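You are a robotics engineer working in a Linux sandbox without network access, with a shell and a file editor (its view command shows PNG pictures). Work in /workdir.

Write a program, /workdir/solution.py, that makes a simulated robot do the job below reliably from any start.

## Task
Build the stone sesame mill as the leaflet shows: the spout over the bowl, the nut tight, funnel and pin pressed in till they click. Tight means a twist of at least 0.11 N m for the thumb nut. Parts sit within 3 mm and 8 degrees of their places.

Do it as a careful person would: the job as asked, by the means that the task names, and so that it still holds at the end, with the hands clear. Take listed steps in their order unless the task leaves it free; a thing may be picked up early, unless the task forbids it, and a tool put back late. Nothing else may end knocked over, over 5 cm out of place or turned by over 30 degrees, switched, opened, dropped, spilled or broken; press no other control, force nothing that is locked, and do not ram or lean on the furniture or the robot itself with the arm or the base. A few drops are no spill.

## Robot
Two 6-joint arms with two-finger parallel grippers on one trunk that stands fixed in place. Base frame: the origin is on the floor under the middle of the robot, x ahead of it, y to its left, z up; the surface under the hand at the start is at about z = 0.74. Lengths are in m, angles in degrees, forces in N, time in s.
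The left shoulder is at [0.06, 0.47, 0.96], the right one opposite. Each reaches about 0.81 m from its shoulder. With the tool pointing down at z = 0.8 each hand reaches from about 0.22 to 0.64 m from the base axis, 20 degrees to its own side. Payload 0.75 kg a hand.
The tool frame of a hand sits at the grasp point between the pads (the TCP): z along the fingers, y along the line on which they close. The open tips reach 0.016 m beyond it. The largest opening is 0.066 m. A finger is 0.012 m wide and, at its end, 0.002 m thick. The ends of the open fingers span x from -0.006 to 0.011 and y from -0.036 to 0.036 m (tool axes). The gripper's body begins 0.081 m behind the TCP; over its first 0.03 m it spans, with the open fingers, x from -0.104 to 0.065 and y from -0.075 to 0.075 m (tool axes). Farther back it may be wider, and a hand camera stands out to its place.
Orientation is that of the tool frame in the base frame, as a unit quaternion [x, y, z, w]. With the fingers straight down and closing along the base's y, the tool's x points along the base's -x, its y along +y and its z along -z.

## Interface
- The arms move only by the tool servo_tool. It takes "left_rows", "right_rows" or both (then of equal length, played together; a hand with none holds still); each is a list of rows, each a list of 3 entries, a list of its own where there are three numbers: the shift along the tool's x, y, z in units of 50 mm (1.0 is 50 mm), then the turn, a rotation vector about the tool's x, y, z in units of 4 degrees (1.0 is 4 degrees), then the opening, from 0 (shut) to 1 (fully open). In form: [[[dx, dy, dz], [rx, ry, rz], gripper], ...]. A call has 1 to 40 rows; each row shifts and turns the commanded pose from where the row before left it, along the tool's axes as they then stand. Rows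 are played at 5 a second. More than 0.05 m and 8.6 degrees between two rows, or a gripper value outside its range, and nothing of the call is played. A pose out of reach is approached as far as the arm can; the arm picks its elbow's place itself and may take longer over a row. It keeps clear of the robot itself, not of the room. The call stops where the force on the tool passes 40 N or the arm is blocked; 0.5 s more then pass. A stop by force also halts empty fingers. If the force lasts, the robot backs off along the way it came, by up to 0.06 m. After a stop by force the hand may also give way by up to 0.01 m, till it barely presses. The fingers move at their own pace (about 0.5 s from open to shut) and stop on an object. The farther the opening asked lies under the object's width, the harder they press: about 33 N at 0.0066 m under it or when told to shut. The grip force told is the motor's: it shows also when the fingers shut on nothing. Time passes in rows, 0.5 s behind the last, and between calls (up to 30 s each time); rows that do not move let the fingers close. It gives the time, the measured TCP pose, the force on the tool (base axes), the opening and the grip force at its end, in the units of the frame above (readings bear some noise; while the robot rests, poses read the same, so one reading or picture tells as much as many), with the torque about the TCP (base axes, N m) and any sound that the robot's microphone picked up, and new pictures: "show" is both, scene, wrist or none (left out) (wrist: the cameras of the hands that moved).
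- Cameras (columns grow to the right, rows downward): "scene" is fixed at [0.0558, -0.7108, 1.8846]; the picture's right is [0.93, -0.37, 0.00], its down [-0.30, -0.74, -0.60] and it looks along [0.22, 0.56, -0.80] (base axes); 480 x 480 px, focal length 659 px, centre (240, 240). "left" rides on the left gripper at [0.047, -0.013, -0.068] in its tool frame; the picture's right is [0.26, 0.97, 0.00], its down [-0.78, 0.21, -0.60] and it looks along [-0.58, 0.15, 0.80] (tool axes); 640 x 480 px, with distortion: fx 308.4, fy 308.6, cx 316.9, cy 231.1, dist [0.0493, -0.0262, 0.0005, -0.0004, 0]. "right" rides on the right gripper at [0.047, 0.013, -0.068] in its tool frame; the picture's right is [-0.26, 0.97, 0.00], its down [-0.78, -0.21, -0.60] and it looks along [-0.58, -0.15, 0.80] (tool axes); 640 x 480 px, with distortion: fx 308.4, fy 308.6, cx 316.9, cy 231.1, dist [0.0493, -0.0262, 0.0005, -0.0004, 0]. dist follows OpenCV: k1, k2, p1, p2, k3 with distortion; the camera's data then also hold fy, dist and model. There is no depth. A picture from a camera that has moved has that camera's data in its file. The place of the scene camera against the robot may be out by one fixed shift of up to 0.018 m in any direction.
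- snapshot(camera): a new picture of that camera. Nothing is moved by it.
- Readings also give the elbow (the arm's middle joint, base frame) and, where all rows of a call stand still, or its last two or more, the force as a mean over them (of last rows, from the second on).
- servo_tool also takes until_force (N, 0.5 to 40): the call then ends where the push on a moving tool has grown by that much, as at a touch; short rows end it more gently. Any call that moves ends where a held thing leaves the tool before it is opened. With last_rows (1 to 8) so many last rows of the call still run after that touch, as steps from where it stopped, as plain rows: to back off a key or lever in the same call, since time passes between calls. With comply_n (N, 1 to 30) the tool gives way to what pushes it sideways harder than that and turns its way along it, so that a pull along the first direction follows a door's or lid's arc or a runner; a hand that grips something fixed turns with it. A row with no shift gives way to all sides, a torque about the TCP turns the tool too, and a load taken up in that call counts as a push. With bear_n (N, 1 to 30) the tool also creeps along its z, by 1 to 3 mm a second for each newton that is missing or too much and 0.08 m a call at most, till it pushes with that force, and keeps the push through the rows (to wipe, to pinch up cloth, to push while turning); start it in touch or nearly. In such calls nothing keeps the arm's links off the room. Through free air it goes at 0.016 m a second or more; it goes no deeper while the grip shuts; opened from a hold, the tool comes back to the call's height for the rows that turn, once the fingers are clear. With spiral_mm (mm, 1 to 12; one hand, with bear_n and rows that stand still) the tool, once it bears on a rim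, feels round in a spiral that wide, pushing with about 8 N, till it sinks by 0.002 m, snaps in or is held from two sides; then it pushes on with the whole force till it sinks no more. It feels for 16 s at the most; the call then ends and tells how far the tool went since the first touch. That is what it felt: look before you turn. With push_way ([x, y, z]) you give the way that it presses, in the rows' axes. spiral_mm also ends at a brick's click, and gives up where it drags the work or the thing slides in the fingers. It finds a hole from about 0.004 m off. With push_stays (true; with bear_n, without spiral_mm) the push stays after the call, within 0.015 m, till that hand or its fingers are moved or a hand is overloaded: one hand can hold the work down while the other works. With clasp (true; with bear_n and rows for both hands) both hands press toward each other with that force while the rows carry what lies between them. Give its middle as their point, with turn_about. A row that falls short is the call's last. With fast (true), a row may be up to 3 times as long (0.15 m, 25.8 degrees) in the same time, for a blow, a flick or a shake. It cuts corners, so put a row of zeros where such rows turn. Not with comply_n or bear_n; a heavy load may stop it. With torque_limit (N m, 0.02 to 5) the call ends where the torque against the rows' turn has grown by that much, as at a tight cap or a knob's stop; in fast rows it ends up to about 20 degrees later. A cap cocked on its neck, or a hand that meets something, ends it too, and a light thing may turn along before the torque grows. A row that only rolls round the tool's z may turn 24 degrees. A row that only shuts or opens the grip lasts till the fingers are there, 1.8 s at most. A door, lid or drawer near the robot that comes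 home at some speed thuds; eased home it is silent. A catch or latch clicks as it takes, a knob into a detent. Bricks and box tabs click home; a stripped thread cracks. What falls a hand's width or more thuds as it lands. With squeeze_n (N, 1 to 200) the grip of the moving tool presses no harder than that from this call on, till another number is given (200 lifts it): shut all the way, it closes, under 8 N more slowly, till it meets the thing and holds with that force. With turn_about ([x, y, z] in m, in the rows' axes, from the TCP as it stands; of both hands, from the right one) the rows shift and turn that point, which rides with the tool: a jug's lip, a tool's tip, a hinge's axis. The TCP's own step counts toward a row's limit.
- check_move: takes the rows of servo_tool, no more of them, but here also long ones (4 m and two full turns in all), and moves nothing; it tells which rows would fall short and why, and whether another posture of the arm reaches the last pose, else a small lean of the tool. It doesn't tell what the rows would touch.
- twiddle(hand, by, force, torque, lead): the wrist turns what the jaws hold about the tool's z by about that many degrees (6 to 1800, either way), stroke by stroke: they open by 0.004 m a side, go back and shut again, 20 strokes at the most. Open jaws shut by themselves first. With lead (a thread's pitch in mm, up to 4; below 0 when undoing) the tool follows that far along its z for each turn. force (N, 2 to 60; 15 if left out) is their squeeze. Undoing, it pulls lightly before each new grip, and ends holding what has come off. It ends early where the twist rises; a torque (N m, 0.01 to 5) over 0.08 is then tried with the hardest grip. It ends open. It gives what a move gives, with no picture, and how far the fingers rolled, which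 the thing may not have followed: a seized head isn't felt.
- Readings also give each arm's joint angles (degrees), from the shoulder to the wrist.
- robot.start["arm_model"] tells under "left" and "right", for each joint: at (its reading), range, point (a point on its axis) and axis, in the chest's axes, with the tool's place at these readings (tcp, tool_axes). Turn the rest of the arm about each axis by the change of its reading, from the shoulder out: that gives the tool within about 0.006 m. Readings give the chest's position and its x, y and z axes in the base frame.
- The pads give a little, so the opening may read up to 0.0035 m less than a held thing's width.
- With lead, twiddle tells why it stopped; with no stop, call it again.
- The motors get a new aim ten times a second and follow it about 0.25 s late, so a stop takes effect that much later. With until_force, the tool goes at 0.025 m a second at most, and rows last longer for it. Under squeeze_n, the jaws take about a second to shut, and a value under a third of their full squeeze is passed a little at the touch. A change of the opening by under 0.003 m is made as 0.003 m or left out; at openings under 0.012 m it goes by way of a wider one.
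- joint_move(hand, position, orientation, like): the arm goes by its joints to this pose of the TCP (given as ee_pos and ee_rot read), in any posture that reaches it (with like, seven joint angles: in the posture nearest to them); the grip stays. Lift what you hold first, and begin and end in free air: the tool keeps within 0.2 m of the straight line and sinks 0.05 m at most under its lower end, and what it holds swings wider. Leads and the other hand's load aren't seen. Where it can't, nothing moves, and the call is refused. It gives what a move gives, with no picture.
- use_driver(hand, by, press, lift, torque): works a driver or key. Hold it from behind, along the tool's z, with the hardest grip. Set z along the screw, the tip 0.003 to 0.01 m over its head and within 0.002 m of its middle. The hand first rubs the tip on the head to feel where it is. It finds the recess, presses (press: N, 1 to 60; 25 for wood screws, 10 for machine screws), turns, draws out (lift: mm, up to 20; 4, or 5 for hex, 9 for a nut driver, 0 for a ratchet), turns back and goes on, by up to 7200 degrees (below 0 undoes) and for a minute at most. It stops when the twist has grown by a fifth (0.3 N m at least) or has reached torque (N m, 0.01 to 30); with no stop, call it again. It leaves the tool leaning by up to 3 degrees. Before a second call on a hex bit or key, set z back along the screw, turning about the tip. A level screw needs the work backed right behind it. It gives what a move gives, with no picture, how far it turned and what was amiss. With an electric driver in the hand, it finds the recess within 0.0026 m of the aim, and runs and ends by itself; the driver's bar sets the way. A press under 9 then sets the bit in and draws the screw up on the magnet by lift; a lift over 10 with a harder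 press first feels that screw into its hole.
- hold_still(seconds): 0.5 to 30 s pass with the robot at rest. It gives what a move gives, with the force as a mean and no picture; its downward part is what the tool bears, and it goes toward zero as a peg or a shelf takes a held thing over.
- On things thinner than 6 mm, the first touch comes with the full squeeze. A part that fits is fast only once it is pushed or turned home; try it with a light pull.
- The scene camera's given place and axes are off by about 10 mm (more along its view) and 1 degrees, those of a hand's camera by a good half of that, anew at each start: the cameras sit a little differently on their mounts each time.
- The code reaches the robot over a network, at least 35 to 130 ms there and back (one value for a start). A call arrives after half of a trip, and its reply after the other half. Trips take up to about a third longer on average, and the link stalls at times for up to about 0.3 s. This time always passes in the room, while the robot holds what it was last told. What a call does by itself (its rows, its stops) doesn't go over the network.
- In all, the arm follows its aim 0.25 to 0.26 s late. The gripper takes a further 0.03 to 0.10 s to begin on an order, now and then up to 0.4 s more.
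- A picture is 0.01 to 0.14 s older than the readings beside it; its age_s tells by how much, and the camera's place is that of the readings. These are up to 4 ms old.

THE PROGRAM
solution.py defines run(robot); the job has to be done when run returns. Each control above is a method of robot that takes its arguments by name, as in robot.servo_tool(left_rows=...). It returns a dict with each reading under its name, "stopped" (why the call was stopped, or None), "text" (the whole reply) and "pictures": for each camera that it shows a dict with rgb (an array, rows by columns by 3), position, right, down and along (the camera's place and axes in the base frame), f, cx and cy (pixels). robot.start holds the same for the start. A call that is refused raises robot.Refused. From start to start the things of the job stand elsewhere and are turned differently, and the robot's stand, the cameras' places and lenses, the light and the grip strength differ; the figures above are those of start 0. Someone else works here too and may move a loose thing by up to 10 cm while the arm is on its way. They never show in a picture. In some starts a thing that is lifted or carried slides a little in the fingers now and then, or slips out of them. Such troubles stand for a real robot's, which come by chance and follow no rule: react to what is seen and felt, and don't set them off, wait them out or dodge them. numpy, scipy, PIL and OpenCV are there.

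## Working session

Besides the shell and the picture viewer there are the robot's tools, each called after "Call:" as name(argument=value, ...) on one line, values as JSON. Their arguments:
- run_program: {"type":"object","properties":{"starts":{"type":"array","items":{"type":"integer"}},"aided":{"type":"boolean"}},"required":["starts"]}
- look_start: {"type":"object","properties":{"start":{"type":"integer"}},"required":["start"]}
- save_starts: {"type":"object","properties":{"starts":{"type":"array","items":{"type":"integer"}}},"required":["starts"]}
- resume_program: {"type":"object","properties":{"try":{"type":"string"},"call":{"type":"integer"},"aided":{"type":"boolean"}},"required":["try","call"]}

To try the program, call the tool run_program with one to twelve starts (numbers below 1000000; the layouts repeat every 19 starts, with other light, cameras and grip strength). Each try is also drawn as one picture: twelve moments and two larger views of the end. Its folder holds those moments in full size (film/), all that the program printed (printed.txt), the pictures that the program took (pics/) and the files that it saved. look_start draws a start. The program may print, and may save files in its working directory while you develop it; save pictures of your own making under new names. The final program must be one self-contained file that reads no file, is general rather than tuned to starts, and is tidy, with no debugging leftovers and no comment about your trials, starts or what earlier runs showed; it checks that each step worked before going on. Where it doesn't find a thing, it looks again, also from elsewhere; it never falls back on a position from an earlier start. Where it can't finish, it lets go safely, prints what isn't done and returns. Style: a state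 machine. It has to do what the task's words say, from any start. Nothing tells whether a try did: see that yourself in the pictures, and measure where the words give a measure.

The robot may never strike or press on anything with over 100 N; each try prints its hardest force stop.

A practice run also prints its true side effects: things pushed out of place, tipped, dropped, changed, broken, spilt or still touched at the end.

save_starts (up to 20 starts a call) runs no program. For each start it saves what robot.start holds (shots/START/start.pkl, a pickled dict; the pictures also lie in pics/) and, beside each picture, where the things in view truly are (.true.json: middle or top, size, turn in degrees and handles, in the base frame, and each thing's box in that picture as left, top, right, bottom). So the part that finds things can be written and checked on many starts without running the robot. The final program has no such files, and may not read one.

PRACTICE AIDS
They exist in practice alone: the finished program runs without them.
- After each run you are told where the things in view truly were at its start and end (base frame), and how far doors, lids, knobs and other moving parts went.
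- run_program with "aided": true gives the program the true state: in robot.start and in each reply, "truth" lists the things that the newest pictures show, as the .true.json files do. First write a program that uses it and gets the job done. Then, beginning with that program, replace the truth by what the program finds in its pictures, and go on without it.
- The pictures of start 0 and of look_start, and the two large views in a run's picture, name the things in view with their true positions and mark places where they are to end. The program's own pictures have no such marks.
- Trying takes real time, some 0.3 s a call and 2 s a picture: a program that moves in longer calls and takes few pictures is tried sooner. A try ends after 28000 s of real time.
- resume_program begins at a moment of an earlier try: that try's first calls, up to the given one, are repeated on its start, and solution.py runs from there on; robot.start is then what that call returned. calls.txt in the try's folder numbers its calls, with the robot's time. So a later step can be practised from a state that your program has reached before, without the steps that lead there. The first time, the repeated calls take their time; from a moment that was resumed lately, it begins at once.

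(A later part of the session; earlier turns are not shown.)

View /workdir/w/t0.png

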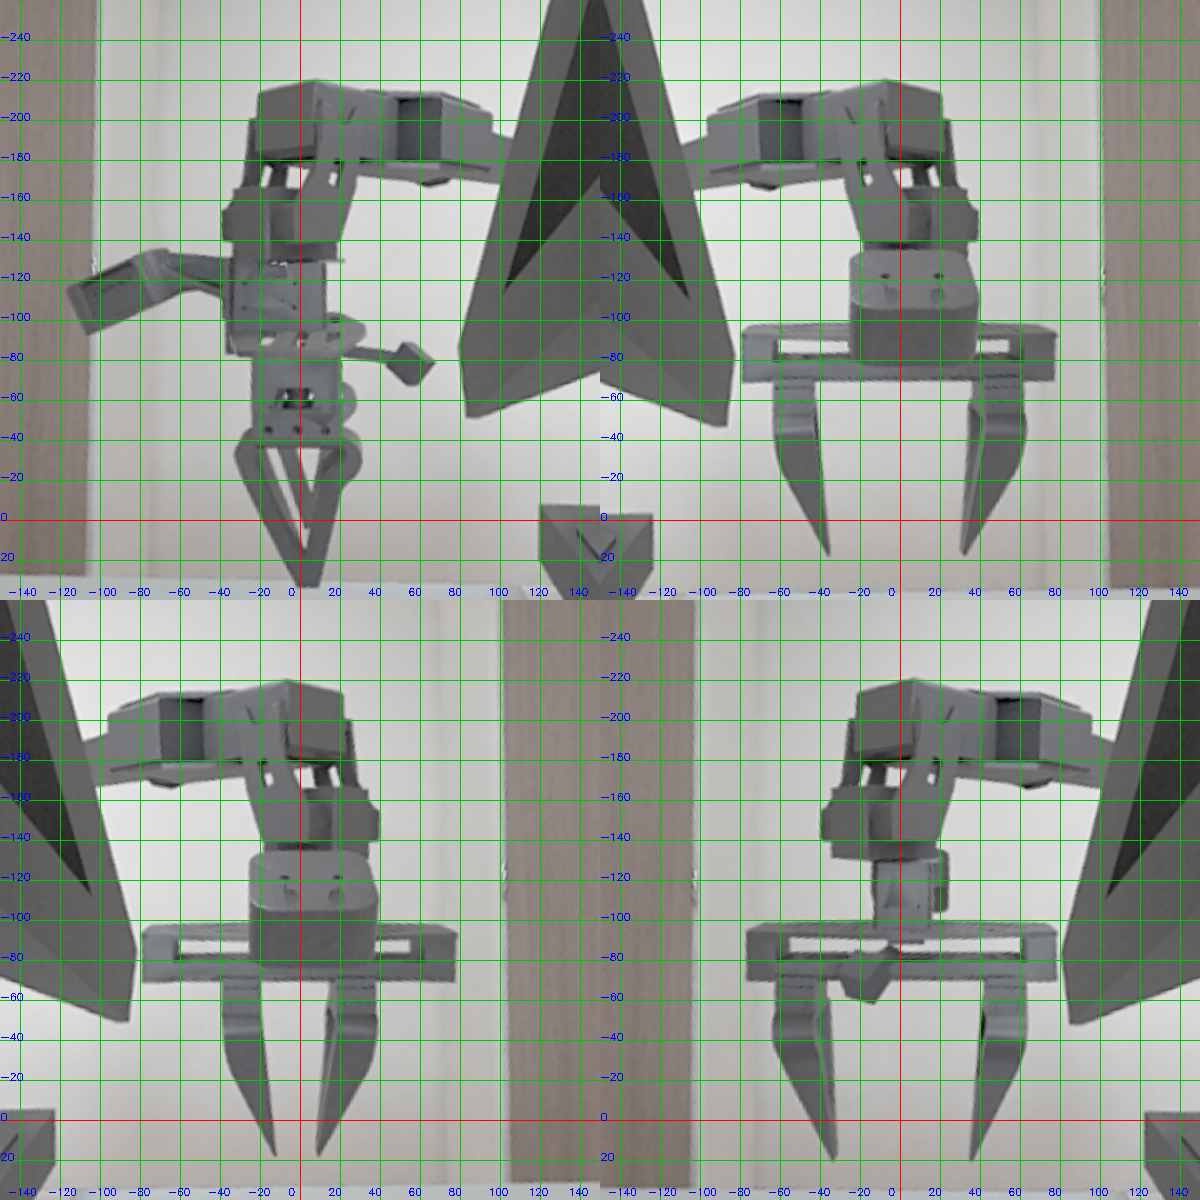

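```bash
cd /workdir && ls . w src runs && wc -l src/*.py w/*.py && cat w/mk.sh && cat src/00_head.py src/10_geom.py src/20_arm.py
```

```text
.:
pics
runs
shots
solution.py
src
start0
w

runs:
002_start1
003_start12
004_start3
005_start13
006_start13
007_start13
007_start2
007_start7
008_start4
009_start4
010_start13
010_start2
010_start7
011_start0
011_start1
011_start5
012_start10
012_start2
012_start3
012_start4
012_start6
012_start7
012_start8
012_start9
013_start3
013_start8
014_start8
014_start9
015_start9
016_start9
017_start9

src:
00_head.py
10_geom.py
20_arm.py
30_view.py
35_calib.py
40_shape.py
42_parts.py
45_fit.py
50_find.py
55_scene.py
60_plan.py
70_work.py

w:
L.py
an.py
an2.py
an3.py
ba.py
cal007.py
cal13.pkl
cal2.pkl
cal7.pkl
close13.pkl
design.py
det.py
dev.py
e1.py
e2.py
e3.py
e4.py
e5.py
gt.pkl
gt.py
lib0.py
mem.txt
mk.sh
mont.py
o1.txt
poses13.pkl
scenes_a.png
scenes_b.png
scenes_c.png
src_bak1
sv0.pkl
sv1.pkl
sv5.pkl
t.png
t.py
t0.png
t1.png
t2.py
t6.png
    23 src/00_head.py
   131 src/10_geom.py
   134 src/20_arm.py
    82 src/30_view.py
   114 src/35_calib.py
   110 src/40_shape.py
    72 src/42_parts.py
   129 src/45_fit.py
   194 src/50_find.py
    84 src/55_scene.py
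   140 src/60_plan.py
    79 src/70_work.py
    66 w/L.py
    27 w/an.py
    36 w/an2.py
    36 w/an3.py
    67 w/ba.py
    18 w/cal007.py
    36 w/design.py
    19 w/det.py
    34 w/dev.py
    11 w/e1.py
    29 w/e2.py
    18 w/e3.py
    61 w/e4.py
     8 w/e5.py
    28 w/gt.py
   102 w/lib0.py
    10 w/mont.py
    10 w/t.py
    12 w/t2.py
  1920 total
#!/bin/bash
cat "$@" > /workdir/solution.py
"""Builds the stone sesame mill.

Lengths are in metres and angles in degrees. Poses are in the robot's base frame
unless a name says otherwise.
"""
import itertools
from dataclasses import dataclass, field, replace
from functools import cached_property

import cv2
import numpy as np
from scipy import ndimage
from scipy.linalg import block_diag
from scipy.spatial.transform import Rotation

MM = 0.001
UP = np.array([0.0, 0.0, 1.0])


class Trouble(Exception):
    """A step did not go as planned; the state machine decides what follows."""


# ---------------------------------------------------------------- geometry

def unit(v):
    v = np.asarray(v, float)
    return v / np.maximum(np.linalg.norm(v, axis=-1, keepdims=True), 1e-12)


def turn(rotation_vector):
    return cv2.Rodrigues(np.radians(np.asarray(rotation_vector, float)))[0]


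def turn_of(matrix):
    return Rotation.from_matrix(matrix).as_rotvec(degrees=True)


def about(axis, angle):
    i, j, matrix = (axis + 1) % 3, (axis + 2) % 3, np.zeros(np.shape(angle) + (3, 3))
    matrix[..., axis, axis] = 1
    matrix[..., i, i] = matrix[..., j, j] = np.cos(np.radians(angle))
    matrix[..., j, i] = np.sin(np.radians(angle))
    matrix[..., i, j] = -matrix[..., j, i]
    return matrix


def about_y(angle):
    return about(1, angle)


def about_z(angle):
    return about(2, angle)


def bearing(v):
    return np.degrees(np.arctan2(v[..., 1], v[..., 0]))


def wrapped(angle, period=360.0):
    return (angle + period / 2) % period - period / 2


def angle_between(a, b):
    return np.degrees(np.arccos(np.clip(unit(a) @ unit(b), -1, 1)))


def swing(a, b):
    """The shortest rotation that takes direction a to direction b."""
    axis = np.cross(a, b)
    if np.linalg.norm(axis) < 1e-9:
        axis = np.cross(a, [0.6, 0.8, 0.0])
    return turn(unit(axis) * angle_between(a, b))


@dataclass(frozen=True)
class Pose:
    """One pose, or a stack of them."""
    p: np.ndarray
    R: np.ndarray

    def __matmul__(self, other):
        return Pose(self.p + (self.R @ other.p[..., None])[..., 0], self.R @ other.R)

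    def __getitem__(self, index):
        return Pose(self.p[index], self.R[index])

    @property
    def axis(self):
        return self.R[..., 2]

    def inverse(self):
        return Pose(-self.R.T @ self.p, self.R.T)

    def place(self, points):
        return np.asarray(points, float) @ self.R.swapaxes(-1, -2) + (self.p[:, None] if self.p.ndim > 1 else self.p)

    def local(self, points):
        return (np.asarray(points, float) - self.p) @ self.R

    def moved(self, shift):
        return Pose(self.p + shift, self.R)

    def turned(self, rotation, pivot):
        return Pose(pivot + rotation @ (self.p - pivot), rotation @ self.R)

    def toward(self, other, share):
        return Pose(self.p + share * (other.p - self.p), turn(share * turn_of(other.R @ self.R.T)) @ self.R)


def upright(position, yaw=0.0):
    return Pose(np.array(position, float), about_z(yaw))


def leaning(heading, lean):
    """Tool axes whose fingers lean from straight down toward a heading, the camera behind them."""
    return about_z(heading) @ about_y(180.0 - lean)


# ---------------------------------------------------------------- arm kinematics
# Joint vectors: waist, upper arm from upright, elbow bend, forearm roll, wrist pitch, wrist roll.

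SHOULDER = {"left": np.array([0.06, 0.47, 0.96]), "right": np.array([0.06, -0.47, 0.96])}
UPPER_ARM, FOREARM, HAND = 0.3059, 0.3000, 0.1997
JOINT_LOW = np.array([-120.0, -70.0, 17.0, -160.0, 14.0, -168.0])
JOINT_HIGH = np.array([120.0, 78.0, 158.0, 160.0, 120.0, 168.0])


def forward(side, q):
    waist, lift, bend, roll, pitch, spin = q.T
    upper, lower = about_z(waist) @ about_y(lift), about_z(waist) @ about_y(lift + bend)
    tool = lower @ about_z(roll) @ about_y(pitch) @ about_z(spin)
    return Pose(SHOULDER[side] + UPPER_ARM * upper[..., 2] + FOREARM * lower[..., 2] + HAND * tool[..., 2], tool)


def inverse(side, pose):
    x, y, z = (pose.p - HAND * pose.axis - SHOULDER[side]).T
    bend = np.arccos(np.clip((x * x + y * y + z * z - UPPER_ARM ** 2 - FOREARM ** 2) / (2 * UPPER_ARM * FOREARM), -1, 1))
    lift = np.arctan2(np.hypot(x, y), z) - np.arctan2(FOREARM * np.sin(bend), UPPER_ARM + FOREARM * np.cos(bend))
    waist = np.arctan2(y, x)
    rest = about_y(-np.degrees(lift + bend)) @ about_z(-np.degrees(waist)) @ pose.R
    return np.degrees([waist, lift, bend, np.arctan2(rest[..., 1, 2], rest[..., 0, 2]),
                       np.arccos(np.clip(rest[..., 2, 2], -1, 1)), np.arctan2(rest[..., 2, 1], -rest[..., 2, 0])]).T


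def jacobian(side, q):
    """Shift (m) and turn (radians) of the tool for one radian of each joint, a row for each joint."""
    pose, nudged = forward(side, q), forward(side, q + np.degrees(1e-5) * np.eye(6))
    return np.c_[nudged.p - pose.p, np.radians(turn_of(nudged.R @ pose.R.T))] / 1e-5


def joint_margin(q):
    """Degrees to the nearest limit, singular wrist or stretched elbow."""
    return np.minimum(q - JOINT_LOW, JOINT_HIGH - q).min(-1)
# ---------------------------------------------------------------- one arm

FULL_OPENING = 0.066
CAMERA_PLACE = {"left": np.array([0.0475, -0.0126, -0.0678]), "right": np.array([0.0475, 0.0126, -0.0678])}
MIRROR = {"left": np.ones(6), "right": np.array([-1, 1, 1, -1, 1, -1])}
STIFFNESS = np.array([43.0, 265.0, 227.0, 10.5, 37.0, 10.4])  # N m per radian
FRICTION = np.array([0.13, 0.65, 0.28, 0.12, 0.12, 0.10])  # how far a joint trails its aim


def camera_axes(picture):
    axes = np.array([picture["right"], picture["down"], picture["along"]]).T
    return Rotation.from_matrix(axes).as_matrix()


class Arm:
    """Moves one arm in true coordinates, making up for its soft joints and their friction.

    `errors` holds six joint offsets, the camera's shift (mm) and turn on its mount, and the shoulder's
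    shift (mm). `q` is the joint vector read and `goal` the one wanted; `aim` is the one commanded,
    which lies beyond it by the `sag` learnt so far and by the friction on each joint's `way`.
    """

    def __init__(self, robot, side):
        self.robot, self.side = robot, side
        self.errors, self.sag, self.way = np.zeros(15), np.zeros(6), np.zeros(6)
        self.opening, self.load, self.adrift, self.cast = FULL_OPENING, 0.0, True, None
        self.read(robot.start)
        self.aim = self.goal = self.q
        picture, tool = robot.start["pictures"][side], forward(side, self.q)
        self.mount = Pose(CAMERA_PLACE[side], tool.R.T @ camera_axes(picture))
        self.picture_shift = picture["position"] - tool.place(self.mount.p)

    def read(self, reply):
        """The joint readings tell the tool's turn best, the tool's reading its place."""
        self.reply = reply
        angles = np.array(reply[self.side + "_joint angles"])[[0, 1, 3, 4, 5, 6]] * MIRROR[self.side] * MIRROR["right"]
        self.q = inverse(self.side, Pose(np.array(reply[self.side + "_ee_pos"]), forward(self.side, angles).R))
        self.width = reply[self.side + "_gripper_width"]

    def tool_at(self, q, errors=None):
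        errors = self.errors if errors is None else errors
        return forward(self.side, q + errors[:6]).moved(errors[12:] * MM)

    def camera_mount(self, errors=None):
        errors = self.errors if errors is None else errors
        return Pose(self.mount.p + errors[6:9] * MM, turn(errors[9:12]) @ self.mount.R)

    def joints_for(self, pose):
        return inverse(self.side, pose.moved(-self.errors[12:] * MM)) - self.errors[:6]

    @property
    def pose(self):
        return self.tool_at(self.q)

    @property
    def lag(self):
        """How far the tool is from where it is wanted."""
        return self.pose.p - self.tool_at(self.goal).p

    def snapshot(self):
        return View(self, self.robot.snapshot(camera=self.side)["pictures"][self.side])

    def between(self, start, end):
        """Joint vectors on the straight way in joint space, close enough together to be rows."""
        for count in itertools.count(1):
            postures = np.linspace(start, end, count + 1)
            poses = forward(self.side, postures)
            turns = turn_of(poses.R[:-1].swapaxes(1, 2) @ poses.R[1:])
            if np.linalg.norm(np.diff(poses.p, axis=0), axis=1).max() < 0.048 and np.linalg.norm(turns, axis=1).max() < 8.3:
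                return list(postures[1:])

    def play(self, aims, **options):
        aims = [q for start, end in zip([self.aim] + aims, aims) for q in self.between(start, end)]
        for first in range(0, len(aims), 40):
            batch = aims[first:first + 40]
            poses = [forward(self.side, q) for q in [self.aim] + batch]
            steps = [a.inverse() @ b for a, b in zip(poses, poses[1:])]
            rows = [[(s.p / 0.05).tolist(), (turn_of(s.R) / 4).tolist(), self.opening / FULL_OPENING] for s in steps]
            self.read(self.robot.servo_tool(**{self.side + "_rows": rows}, **options))
            self.aim = batch[-1]
            if self.reply["stopped"] or "out of reach" in self.reply["text"]:
                self.aim, self.goal, self.adrift = self.q, self.q, True
                return False
        return True

    def give(self, q, push=0.0, twist=0.0):
        """How far the joints yield while the tool bears its load, pushes down (N) and twists about the vertical (N m)."""
        return np.degrees(jacobian(self.side, q) @ [0, 0, self.load - push, 0, 0, twist] / STIFFNESS)

    def follow(self, postures, rest=1, push=0.0, twist=0.0):
        """Leads the joints through the postures, then rests for some rows. False if the robot stopped it."""
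        aims, last = [], self.q
        for q in postures:
            moving = np.abs(q - last) > 0.035
            self.way, last = np.where(moving, np.sign(q - last), self.way), np.where(moving, q, last)
            aims.append(q + self.sag + self.way * FRICTION + self.give(q, push, twist))
        self.goal = postures[-1]
        return self.play(aims + aims[-1:] * rest)

    def learn(self):
        """Takes what the joints miss their goal by as sag; only true in free air."""
        self.sag = self.aim - self.q - self.way * FRICTION - self.give(self.goal)

    def glide(self, pose, step=0.008, **options):
        """Moves the tool on a straight line."""
        start = self.tool_at(self.goal)
        count = int(max(np.linalg.norm(pose.p - start.p) / step, np.linalg.norm(turn_of(pose.R @ start.R.T)) / 4)) + 1
        return self.follow([self.joints_for(start.toward(pose, (k + 1) / count)) for k in range(count)], **options)

    def settle(self, across=0.5 * MM, along=1.0 * MM):
        """Corrects the aim, in free air, till the tool is this near its goal across and along the vertical."""
        for _ in range(8):
            self.learn()
            if np.hypot(*self.lag[:2]) < across and abs(self.lag[2]) < along:
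                return
            before, miss = self.q, self.goal - self.q
            self.follow([self.goal])
            stuck = (np.abs(self.q - before) < 0.3 * np.abs(miss)) & (np.abs(miss) > 0.06)
            if stuck.any():
                self.play([self.aim + 0.3 * FRICTION * self.way * stuck])
        self.learn()

    def grip(self, opening, squeeze=200.0):
        self.opening = float(np.clip(opening, 0.0, FULL_OPENING))
        self.play([self.aim] * 4, squeeze_n=squeeze)

    def anchor(self):
        """Makes the commanded pose known again after a stop has changed it."""
        pose = forward(self.side, self.aim)
        self.read(self.robot.joint_move(hand=self.side, position=pose.p.tolist(),
                                        orientation=Rotation.from_matrix(pose.R).as_quat().tolist()))
        self.sag, self.adrift = np.zeros(6), False
```

```bash
cd /workdir && cat src/30_view.py src/35_calib.py src/40_shape.py src/42_parts.py
```

```text
# ---------------------------------------------------------------- pictures

# Cross-sections of one finger in mm: tool z, least and greatest x, inner and outer y from the pad's face.
FINGER = np.array([[16.5, -2.5, 9, 0, 2.5], [0, -7, 13.5, 0.5, 10], [-20, -13, 19.5, 2, 22],
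                   [-40, -19, 26, 3, 42], [-50, -22, 31, 4, 52], [-62, -26, 30, 5, 52]])


def finger_corners(width, depths):
    """Corners of both fingers' cross-sections at the given tool z (mm): finger, depth, corner, xyz."""
    x0, x1, y0, y1 = (np.interp(-depths, -FINGER[:, 0], column) for column in FINGER[:, 1:].T)
    corners = [(x0, y0), (x1, y0), (x0, y1), (x1 - 0.1 * (y1 - y0), y1)]
    one = np.stack([np.c_[x, y, depths] for x, y in corners], 1) * MM + [0, width / 2, 0]
    return np.stack([one, one * [1, -1, 1]])


class View:
    """A hand camera's picture with the lens distortion removed, and where it was taken."""

    def __init__(self, arm, picture):
        self.arm, self.width = arm, arm.width
        self.K = np.array([[picture["f"], 0, picture["cx"] - 0.5], [0, picture["fy"], picture["cy"] - 0.5], [0, 0, 1]])
        maps = cv2.initUndistortRectifyMap(self.K, np.array(picture["dist"]), None, self.K,
                                           picture["rgb"].shape[1::-1], cv2.CV_32FC1)
        self.rgb = cv2.remap(np.ascontiguousarray(picture["rgb"]), *maps, cv2.INTER_CUBIC,
                             borderMode=cv2.BORDER_REPLICATE)
        given = Pose(picture["position"] - arm.picture_shift, camera_axes(picture))
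        self.q = inverse(arm.side, given @ arm.mount.inverse())

    @property
    def tool(self):
        return self.arm.tool_at(self.q)

    @property
    def camera(self):
        return self.tool @ self.arm.camera_mount()

    def pixels(self, in_camera):
        depth = np.maximum(in_camera[..., 2:], 0.005)
        return in_camera[..., :2] / depth * self.K.diagonal()[:2] + self.K[:2, 2]

    def project(self, points):
        return self.pixels(self.camera.local(points))

    def finger_mask(self, margin):
        mask = np.zeros(self.rgb.shape[:2], np.uint8)
        depths = np.linspace(FINGER[0, 0], FINGER[-1, 0], 17)
        for finger in self.pixels(self.arm.camera_mount().local(finger_corners(self.width, depths))):
            for near, far in zip(finger, finger[1:]):
                cv2.fillConvexPoly(mask, cv2.convexHull(np.round(np.vstack([near, far])).astype(np.int32)), 1)
        return cv2.dilate(mask, np.ones((2 * margin + 1,) * 2, np.uint8)) > 0

    @cached_property
    def clear(self):
        """Pixels that show the room rather than the fingers or the rim left by the lens correction."""
        return np.pad(~self.finger_mask(3)[8:-8, 10:-10], ((8, 8), (10, 10)))

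    @cached_property
    def features(self):
        """Rays at unit depth and descriptors of the surface marks in the picture."""
        grey = cv2.cvtColor(self.rgb, cv2.COLOR_RGB2GRAY).astype(np.float32)
        detail = grey - cv2.GaussianBlur(grey, (0, 0), 12)
        even = detail / (np.sqrt(cv2.GaussianBlur(detail ** 2, (0, 0), 12)) + 6)
        sift = cv2.SIFT_create(1200, contrastThreshold=0.025, enable_precise_upscale=True)
        free = np.pad(~self.finger_mask(22)[12:-12, 12:-12], 12).astype(np.uint8)
        spots, descriptors = sift.detectAndCompute(np.clip(128 + 50 * even, 0, 255).astype(np.uint8), free)
        if not spots:
            return np.zeros((0, 2)), None
        rays = (np.array([spot.pt for spot in spots]) - self.K[:2, 2]) / self.K.diagonal()[:2]
        return rays, np.sqrt(descriptors / descriptors.sum(1, keepdims=True))

    def shows(self, pixels):
        column, row = np.moveaxis(np.clip(np.round(pixels), 0, np.array(self.rgb.shape[1::-1]) - 1).astype(int), -1, 0)
        return self.clear[row, column]


def sample(image, pixels):
    """Bilinear samples of an image at an array of pixel positions with at least two leading axes."""
    flat = pixels.reshape(len(pixels), -1, 2).astype(np.float32)
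    values = cv2.remap(image, flat, None, cv2.INTER_LINEAR, borderMode=cv2.BORDER_REPLICATE)
    return values.reshape(pixels.shape[:-1] + image.shape[2:])


# ---------------------------------------------------------------- self-calibration

ERROR_SPREAD = np.array([1.5, 0.4, 0.5, 3.5, 1.5, 2.5, 4.0, 4.0, 4.0, 0.35, 0.35, 0.35, 0.5, 0.5, 0.5])
VIEW_SPREAD = np.array([0.2 * MM] * 3 + [np.radians(0.03)] * 3)


def feature_tracks(views, gate):
    """Surface marks seen in several views, as lists of (view number, ray at unit depth).

    Two rays may miss each other by the angle `gate`; a wide gate needs the pictures' own geometry to agree.
    """
    rays, marks = zip(*(view.features for view in views))
    cameras = [view.camera for view in views]
    directions = [unit(np.c_[r, np.ones(len(r))] @ c.R.T).astype(np.float32) for r, c in zip(rays, cameras)]
    parent = {}

    def root(node):
        while parent.setdefault(node, node) != node:
            node = parent[node]
        return node

    for i, j in itertools.combinations(range(len(views)), 2):
        if min(len(rays[i]), len(rays[j])) < 20:
            continue
        baseline = unit(cameras[j].p - cameras[i].p).astype(np.float32)
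        gap = 1 - marks[i] @ marks[j].T
        gap[np.abs(directions[i] @ np.cross(directions[j], baseline).T) > np.radians(gate)] = 1
        gap[(directions[i] @ baseline)[:, None] < directions[j] @ baseline - np.radians(gate)] = 1
        rows, best = np.arange(len(gap)), gap.argmin(1)
        nearest, mutual = gap[rows, best], gap.argmin(0)[best] == rows
        gap[rows, best] = 1
        pairs = np.c_[rows, best][mutual & (nearest < 0.65 * gap.min(1)) & (nearest < 0.075)]
        if gate > 2 and len(pairs) >= 12:
            _, agree = cv2.findEssentialMat(rays[i][pairs[:, 0]], rays[j][pairs[:, 1]], np.eye(3),
                                            cv2.USAC_DEFAULT, 0.999, 0.003, 400)
            pairs = pairs[agree.ravel() > 0] if agree is not None else []
        if len(pairs) >= (11 if gate > 2 else 4):
            for a, b in pairs:
                parent[root((i, a))] = root((j, b))
    groups = {}
    for node in list(parent):
        groups.setdefault(root(node), []).append(node)
    return [[(i, rays[i][k]) for i, k in group] for group in groups.values()
            if len({i for i, _ in group}) == len(group)]


def triangulate(cameras, track):
    normal, target = np.zeros((3, 3)), np.zeros(3)
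    for i, ray in track:
        direction = unit(cameras[i].R @ np.r_[ray, 1.0])
        across = np.eye(3) - np.outer(direction, direction)
        normal += across
        target += across @ cameras[i].p
    return np.linalg.solve(normal, target) if np.linalg.eigvalsh(normal)[0] > 0.005 else None


def calibrate(arms, views, gate):
    """Bundle adjustment for both arms' joint offsets and camera mounts.

    Returns the median miss in pixels and the places of the surface marks.
    """
    cameras = [view.camera for view in views]
    points, seen = [], []
    for track in feature_tracks(views, gate):
        point = triangulate(cameras, track)
        if point is not None and all(0.06 < cameras[i].local(point)[2] < 2.0 for i, _ in track):
            seen += [(i, len(points), *ray) for i, ray in track]
            points.append(point)
    if len(points) < 60:
        return np.inf, np.zeros((0, 3))
    points, seen = np.array(points), np.array(seen)
    shot, mark, rays = seen[:, 0].astype(int), seen[:, 1].astype(int), seen[:, 2:]
    count, focal = len(views), views[0].K[0, 0]
    spread = np.r_[ERROR_SPREAD, ERROR_SPREAD, np.tile(VIEW_SPREAD, count)]
    state = np.r_[arms[0].errors, arms[1].errors, np.zeros(6 * count)]
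    for step in range(22 if gate > 2 else 10):
        places, axes, chain = [], [], np.zeros((6 * count, len(state)))
        for i, view in enumerate(views):
            first = 15 * arms.index(view.arm)
            errors, own = state[first:first + 15], state[30 + 6 * i:36 + 6 * i]
            camera, *nudged = [view.arm.tool_at(view.q, e) @ view.arm.camera_mount(e)
                               for e in np.vstack([errors, errors + 0.01 * np.eye(15)])]
            chain[6 * i:6 * i + 6, first:first + 15] = np.array(
                [np.r_[n.p - camera.p, np.radians(turn_of(n.R @ camera.R.T))] for n in nudged]).T / 0.01
            chain[6 * i:6 * i + 6, 30 + 6 * i:36 + 6 * i] = np.eye(6)
            places.append(camera.p + own[:3])
            axes.append(turn(np.degrees(own[3:])) @ camera.R)
        offset, axes = points[mark] - np.array(places)[shot], np.array(axes)[shot]
        local = np.einsum("nji,nj->ni", axes, offset)
        depth = np.maximum(local[:, 2:], 0.03)
        miss = (local[:, :2] / depth - rays) * focal
        slope = np.concatenate([np.broadcast_to(np.eye(2), (len(miss), 2, 2)), -(local[:, :2] / depth)[..., None]], 2)
        by_point = focal / depth[..., None] * slope @ axes.transpose(0, 2, 1)
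        by_view = np.concatenate([-by_point, np.cross(offset[:, None], by_point) * -1], 2)
        weight = 1 / (1 + (miss ** 2).sum(1) / max(0.5, 3 * gate * 0.7 ** step) ** 2) / 0.5 ** 2
        point_block, view_block = np.tile(np.eye(3), (len(points), 1, 1)), np.zeros((count, 6, 6))
        point_pull, view_pull = np.zeros((len(points), 3)), np.zeros((count, 6))
        mixed = np.zeros((count, len(points), 6, 3))
        np.add.at(point_block, mark, np.einsum("n,nki,nkj->nij", weight, by_point, by_point))
        np.add.at(view_block, shot, np.einsum("n,nki,nkj->nij", weight, by_view, by_view))
        np.add.at(point_pull, mark, np.einsum("n,nki,nk->ni", weight, by_point, miss))
        np.add.at(view_pull, shot, np.einsum("n,nki,nk->ni", weight, by_view, miss))
        mixed[shot, mark] = np.einsum("n,nki,nkj->nij", weight, by_view, by_point)
        point_inverse = np.linalg.inv(point_block)
        flat, reduced = [m.transpose(0, 2, 1, 3).reshape(6 * count, -1) for m in (mixed, mixed @ point_inverse)]
        normal = chain.T @ (block_diag(*view_block) - reduced @ flat.T) @ chain + np.diag(spread ** -2)
        pull = chain.T @ (view_pull.ravel() - reduced @ point_pull.ravel()) + state / spread ** 2
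        change = -np.linalg.solve(normal, pull)
        state = state + change
        points -= np.einsum("nij,nj->ni", point_inverse, point_pull + (flat.T @ chain @ change).reshape(-1, 3))
    arms[0].errors, arms[1].errors = state[:15], state[15:30]
    return np.median(np.linalg.norm(miss, axis=1)), points


# ---------------------------------------------------------------- shapes

def ring(radius, height, x=0.0, count=24):
    angles = np.linspace(0, 2 * np.pi, count + 1)
    return np.c_[x + radius * np.cos(angles), radius * np.sin(angles), np.full(count + 1, height)]


def rectangle(x0, x1, half_width, height):
    return np.array([[x0, -half_width, height], [x1, -half_width, height], [x1, half_width, height],
                     [x0, half_width, height], [x0, -half_width, height]], float)


def pieces(starts, ends, spacing):
    """Middles, directions and line numbers of the short pieces that lines divide into."""
    counts = np.maximum(np.round(np.linalg.norm(ends - starts, axis=1) / spacing), 1).astype(int)
    line = np.repeat(np.arange(len(counts)), counts)
    share = (np.arange(len(line)) - np.repeat(np.cumsum(counts) - counts, counts) + 0.5) / counts[line]
    return starts[line] + share[:, None] * (ends - starts)[line], unit(ends - starts)[line], line


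class Shape:
    """A solid of revolution about z, from its outline (radius, height) in mm, run through anticlockwise.

    `wires` are further sharp edges, each a polyline with the direction it can be seen from. `blocks` are
    further solids, each an upright prism: x, y, half length, half width, added radius, top. `notch` is the
    half angle about the x axis in which the outermost rim is missing.
    """

    CELL, HALO = 0.25 * MM, 0.04

    def __init__(self, outline, wires=(), blocks=(), notch=0.0):
        self.outline = np.array(outline or [(0, 0), (0, 1), (0, 2)], float) * MM
        self.radius, self.height = self.outline.max(0)
        self.notch, self.blocks = notch, np.array(blocks, float).reshape(-1, 6) * MM
        self.extent = max([self.radius] + [np.hypot(abs(x) + a, abs(y) + b) + r for x, y, a, b, r, _ in self.blocks])
        along = np.roll(self.outline, -1, 0) - self.outline
        self.normals = unit(np.c_[along[:, 1], -along[:, 0]])
        lines = [(a * MM, b * MM, facing) for wire, facing in wires
                 for a, b in zip(np.array(wire, float), np.array(wire, float)[1:])]
        self.wires = np.array(lines, float).reshape(-1, 3, 3)
        self.wire_length = np.linalg.norm(self.wires[:, 1] - self.wires[:, 0], axis=1).sum()
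        inside = np.zeros(np.int32(np.array([self.height, self.radius]) / self.CELL) + 4, np.uint8)
        cv2.fillPoly(inside, [np.int32(np.round(self.outline / self.CELL + [0, 1]))], 1)
        self.core = ndimage.distance_transform_edt(inside) > 2.5
        halo = round(self.HALO / self.CELL)
        self.distances = np.float32(ndimage.distance_transform_edt(1 - np.pad(inside, ((halo, halo), (0, halo)))) * self.CELL)

    def gap(self, points):
        """Distances from points in the solid's frame to the solid, up to the halo's width."""
        x, y, z = points.T
        rows = np.clip((z + self.HALO) / self.CELL + 1.5, 0, self.distances.shape[0] - 1).astype(int)
        gap = self.distances[rows, np.minimum(np.hypot(x, y) / self.CELL + 0.5, self.distances.shape[1] - 1).astype(int)]
        for bx, by, length, width, radius, top in self.blocks:
            beside = np.hypot(np.maximum(np.abs(x - bx) - length, 0), np.maximum(np.abs(y - by) - width, 0)) - radius
            gap = np.minimum(gap, np.hypot(np.maximum(beside, 0), np.maximum(np.maximum(z - top, -z), 0)))
        return gap

    def hides(self, points, eye):
        """Which points the solid hides from the eye; both are in the solid's frame."""
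        direction = unit(eye - points)
        size = np.hypot(self.radius, self.height / 2)
        middle = ((np.array([0, 0, self.height / 2]) - points) * direction).sum(1)
        first = np.clip(middle - size, 0.001, None)
        last = np.clip(middle + size, first, np.linalg.norm(eye - points, axis=1))
        steps = first[:, None] + (last - first)[:, None] * np.linspace(0, 1, 48) ** 1.6
        probes = points[:, None] + steps[..., None] * direction[:, None]
        rows = np.clip(probes[..., 2] / self.CELL + 1.5, 0, self.core.shape[0] - 1).astype(int)
        columns = np.clip(np.hypot(probes[..., 0], probes[..., 1]) / self.CELL + 0.5, 0, self.core.shape[1] - 1)
        return self.core[rows, columns.astype(int)].any(1)

    def edges(self, eye, spacing):
        """Points and directions along the contours and sharp edges seen from the eye, and which are wires."""
        (r, z), (nr, nz) = self.outline.T, self.normals.T
        reach, toward = np.hypot(eye[0], eye[1]), np.arctan2(eye[1], eye[0])
        counts = np.where(r > 0, np.maximum(2 * np.pi * r / spacing, 12), 0).astype(int)
        corner = np.repeat(np.arange(len(r)), counts)
        angle = 2 * np.pi * (np.arange(len(corner)) - np.repeat(np.cumsum(counts) - counts, counts)) / counts[corner]
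        front = [nr[k] * (reach * np.cos(angle - toward) - r[corner]) + nz[k] * (eye[2] - z[corner]) > 0
                 for k in (corner - 1, corner)]
        bend = nr[corner - 1] * nz[corner] - nz[corner - 1] * nr[corner]
        keep = ((front[0] != front[1]) & (bend > 0)) | (front[0] & front[1] & (bend > 0.85))
        keep &= (np.cos(angle) <= np.cos(np.radians(self.notch))) | (r[corner] < 0.7 * self.radius)
        corner, angle = corner[keep], angle[keep]
        circles = np.c_[r[corner] * np.cos(angle), r[corner] * np.sin(angle), z[corner]]
        tangents = np.c_[-np.sin(angle), np.cos(angle), np.zeros(len(angle))]
        walls = np.flatnonzero(nr > 0.2)
        grazing = (r - nz * (eye[2] - z) / np.maximum(nr, 0.2))[walls] / reach
        walls, offset = np.tile(walls[np.abs(grazing) < 1], 2), np.arccos(grazing[np.abs(grazing) < 1])
        angle = toward + np.r_[offset, -offset]
        starts, ends = (np.c_[r[k] * np.cos(angle), r[k] * np.sin(angle), z[k]] for k in (walls, (walls + 1) % len(r)))
        long = np.linalg.norm(ends - starts, axis=1) > 0.6 * spacing
        sides, side_tangents, _ = pieces(starts[long], ends[long], spacing)
        wires = self.wires[((eye - self.wires[:, 0]) * self.wires[:, 2]).sum(1) > 0]
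        wire_points, wire_tangents, _ = pieces(wires[:, 0], wires[:, 1], spacing)
        points = np.vstack([circles, sides, wire_points])
        seen = ~self.hides(points, eye)
        wired = np.arange(len(points)) >= len(circles) + len(sides)
        return points[seen], np.vstack([tangents, side_tangents, wire_tangents])[seen], wired[seen]

    def skin(self, spacing):
        """Points spread over the surface, with their normals."""
        flat = np.c_[self.outline, np.zeros(len(self.outline))]
        middles, _, wall = pieces(flat, np.roll(flat, -1, 0), spacing)
        counts = np.round(2 * np.pi * middles[:, 0] / spacing).astype(int)
        row = np.repeat(np.arange(len(middles)), counts)
        angle = 2 * np.pi * (np.arange(len(row)) - np.repeat(np.cumsum(counts) - counts, counts)) / counts[row]
        return tuple(np.c_[v[:, 0] * np.cos(angle), v[:, 0] * np.sin(angle), v[:, 1]]
                     for v in (middles[row], self.normals[wall[row]]))


# ---------------------------------------------------------------- the mill's parts

def square(side, height):
    return rectangle(-side / 2, side / 2, side / 2, height)


def board(length, width, posts=()):
    """A board with round posts on it, each given by x, y, radius and top."""
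    return Shape([], [(rectangle(-length / 2, length / 2, width / 2, 7.5), UP)]
                 + [(ring(radius, top, x) + [0, y, 0], UP) for x, y, radius, top in posts],
                 [(0, 0, length / 2, width / 2, 0, 8)] + [(x, y, 0, 0, radius, top) for x, y, radius, top in posts])


FITTINGS_BOARD = board(250, 270, [(-62, 32, 12, 18), (-62, 32, 6.2, 18), (12, 32, 12, 18), (12, 32, 6.2, 18),
                                  (82, 32, 4.5, 22)])
STONE_BOARD = board(260, 270)
BASE = Shape([(0, 22), (37, 22), (33, 64.5), (31.5, 66), (6, 66), (6, 152), (4, 154), (4, 171), (3, 172), (0, 172)],
             [(rectangle(-79.5, 149.5, 74.5, 21), UP), (ring(26, 24, 110), UP)]
             + [([(x, y, 66), (x, y, 104)], (x, y, 0)) for x in (-7, 7) for y in (-7, 7)],
             [(35, 0, 115, 75, 0, 22), (0, 0, 7, 7, 0, 104)])
BOWL = Shape([(0, 0), (21.7, 0), (29, 33.6), (28.8, 34), (26, 34), (19.5, 3), (0, 3)])
PAN = Shape([(0, 0), (62, 0), (70, 16.5), (69.8, 17), (66.5, 17), (58, 4), (19.8, 4), (19.8, 14), (0, 14)],
            [(square(14.4, 14), UP), (rectangle(72, 98, 13, 12.2)[:2], UP), (rectangle(72, 98, 13, 12.2)[2:4], UP)],
            [(82, 0, 16, 13, 0, 13)], notch=12)
BED = Shape([(0, 0), (49.7, 0), (49.7, 23), (48.7, 24), (15.1, 24), (15.1, 35.4), (14.5, 36), (0, 36)],
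            [(square(14.8, 36), UP)])
RUNNER = Shape([(6.4, 0), (50, 0), (50, 26.4), (48.3, 28.1), (20, 28.1), (20, 41.4), (19.4, 42), (6.4, 42)],
               [(ring(6.2, 28.1, x, 12), UP) for x in (-36, 36)])
COLLAR = Shape([(6.5, 0), (12.6, 0), (13, 0.4), (13, 11.6), (12.6, 12), (6.5, 12)])
NUT = Shape([(4.3, 0), (9, 0), (9, 4.2), (14, 4.2), (15, 5.2), (15, 14.8), (13.8, 16), (4.3, 16)])
FUNNEL = Shape([(3.5, 0), (4.5, 0), (5.7, 2.3), (5.7, 11.8), (8.5, 11.8), (8.5, 12.8), (16.5, 31.8), (16.5, 44),
                (16.1, 44), (16.1, 32), (3.5, 11)])
PIN = Shape([(0, 0), (4.6, 0), (5.8, 1.5), (5.8, 12), (9, 12), (9, 16), (5, 16), (5, 53), (3, 56), (0, 56)])
GRIP = Shape([(0, 0), (9.7, 0), (11.2, 21), (11, 41.8), (7.8, 46), (0, 46)])


@dataclass(frozen=True, eq=False)
class Kind:
    """What is known of a thing beforehand.

    `tone` is the mean and spread of its log red/green, green/blue and brightness against the table's;
    `tilts` are the angles at which its axis may rest; `period` is the turn that leaves it looking alike.
    """
    name: str
    shape: Shape
    tone: tuple
    tilts: tuple = (0,)
    period: int = 0


TABLE_TOP = 0.74
TABLE_TONE = ((0.0, 0.0, -0.05), (0.03, 0.03, 0.25))
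WOOD_TONE = ((0.18, 0.14, -0.42), (0.04, 0.04, 0.2))
STONE_TONE = ((0.03, 0.03, -0.2), (0.025, 0.025, 0.3))

base = Kind("base", BASE, ((0.01, -0.04, -0.68), (0.03, 0.03, 0.25)), period=360)
fittings_board = Kind("fittings board", FITTINGS_BOARD, WOOD_TONE, period=360)
stone_board = Kind("millstone board", STONE_BOARD, WOOD_TONE, period=180)
bowl = Kind("bowl", BOWL, ((-0.02, 0.02, -0.05), (0.03, 0.03, 0.4)), (0, 16))
pan = Kind("catch pan", PAN, ((0.43, 0.23, -0.65), (0.11, 0.11, 0.4)), (0, 5), 360)
bed = Kind("furrowed stone", BED, STONE_TONE, (0, 7), 90)
runner = Kind("runner stone", RUNNER, STONE_TONE, (0, 7), 180)
collar = Kind("brass collar", COLLAR, ((0.27, 0.9, -0.75), (0.1, 0.3, 0.5)), (0, 25, 48, 90))
nut = Kind("thumb nut", NUT, ((0.0, -0.03, -0.8), (0.035, 0.035, 0.35)), (0, 22, 45, 90, 180))
funnel = Kind("funnel", FUNNEL, ((0.57, 0.58, -0.85), (0.22, 0.2, 0.65)), (71, 55, 0, 180))
pin = Kind("handle pin", PIN, ((0.06, 0.04, -0.3), (0.05, 0.05, 0.5)), (96, 80, 0))
grip = Kind("wooden grip", GRIP, ((0.38, 0.41, -0.4), (0.055, 0.08, 0.35)), (0, 90))

FIXED = (base, fittings_board, stone_board)
LOOSE = (pan, runner, bed, bowl, funnel, grip, collar, nut, pin)
```

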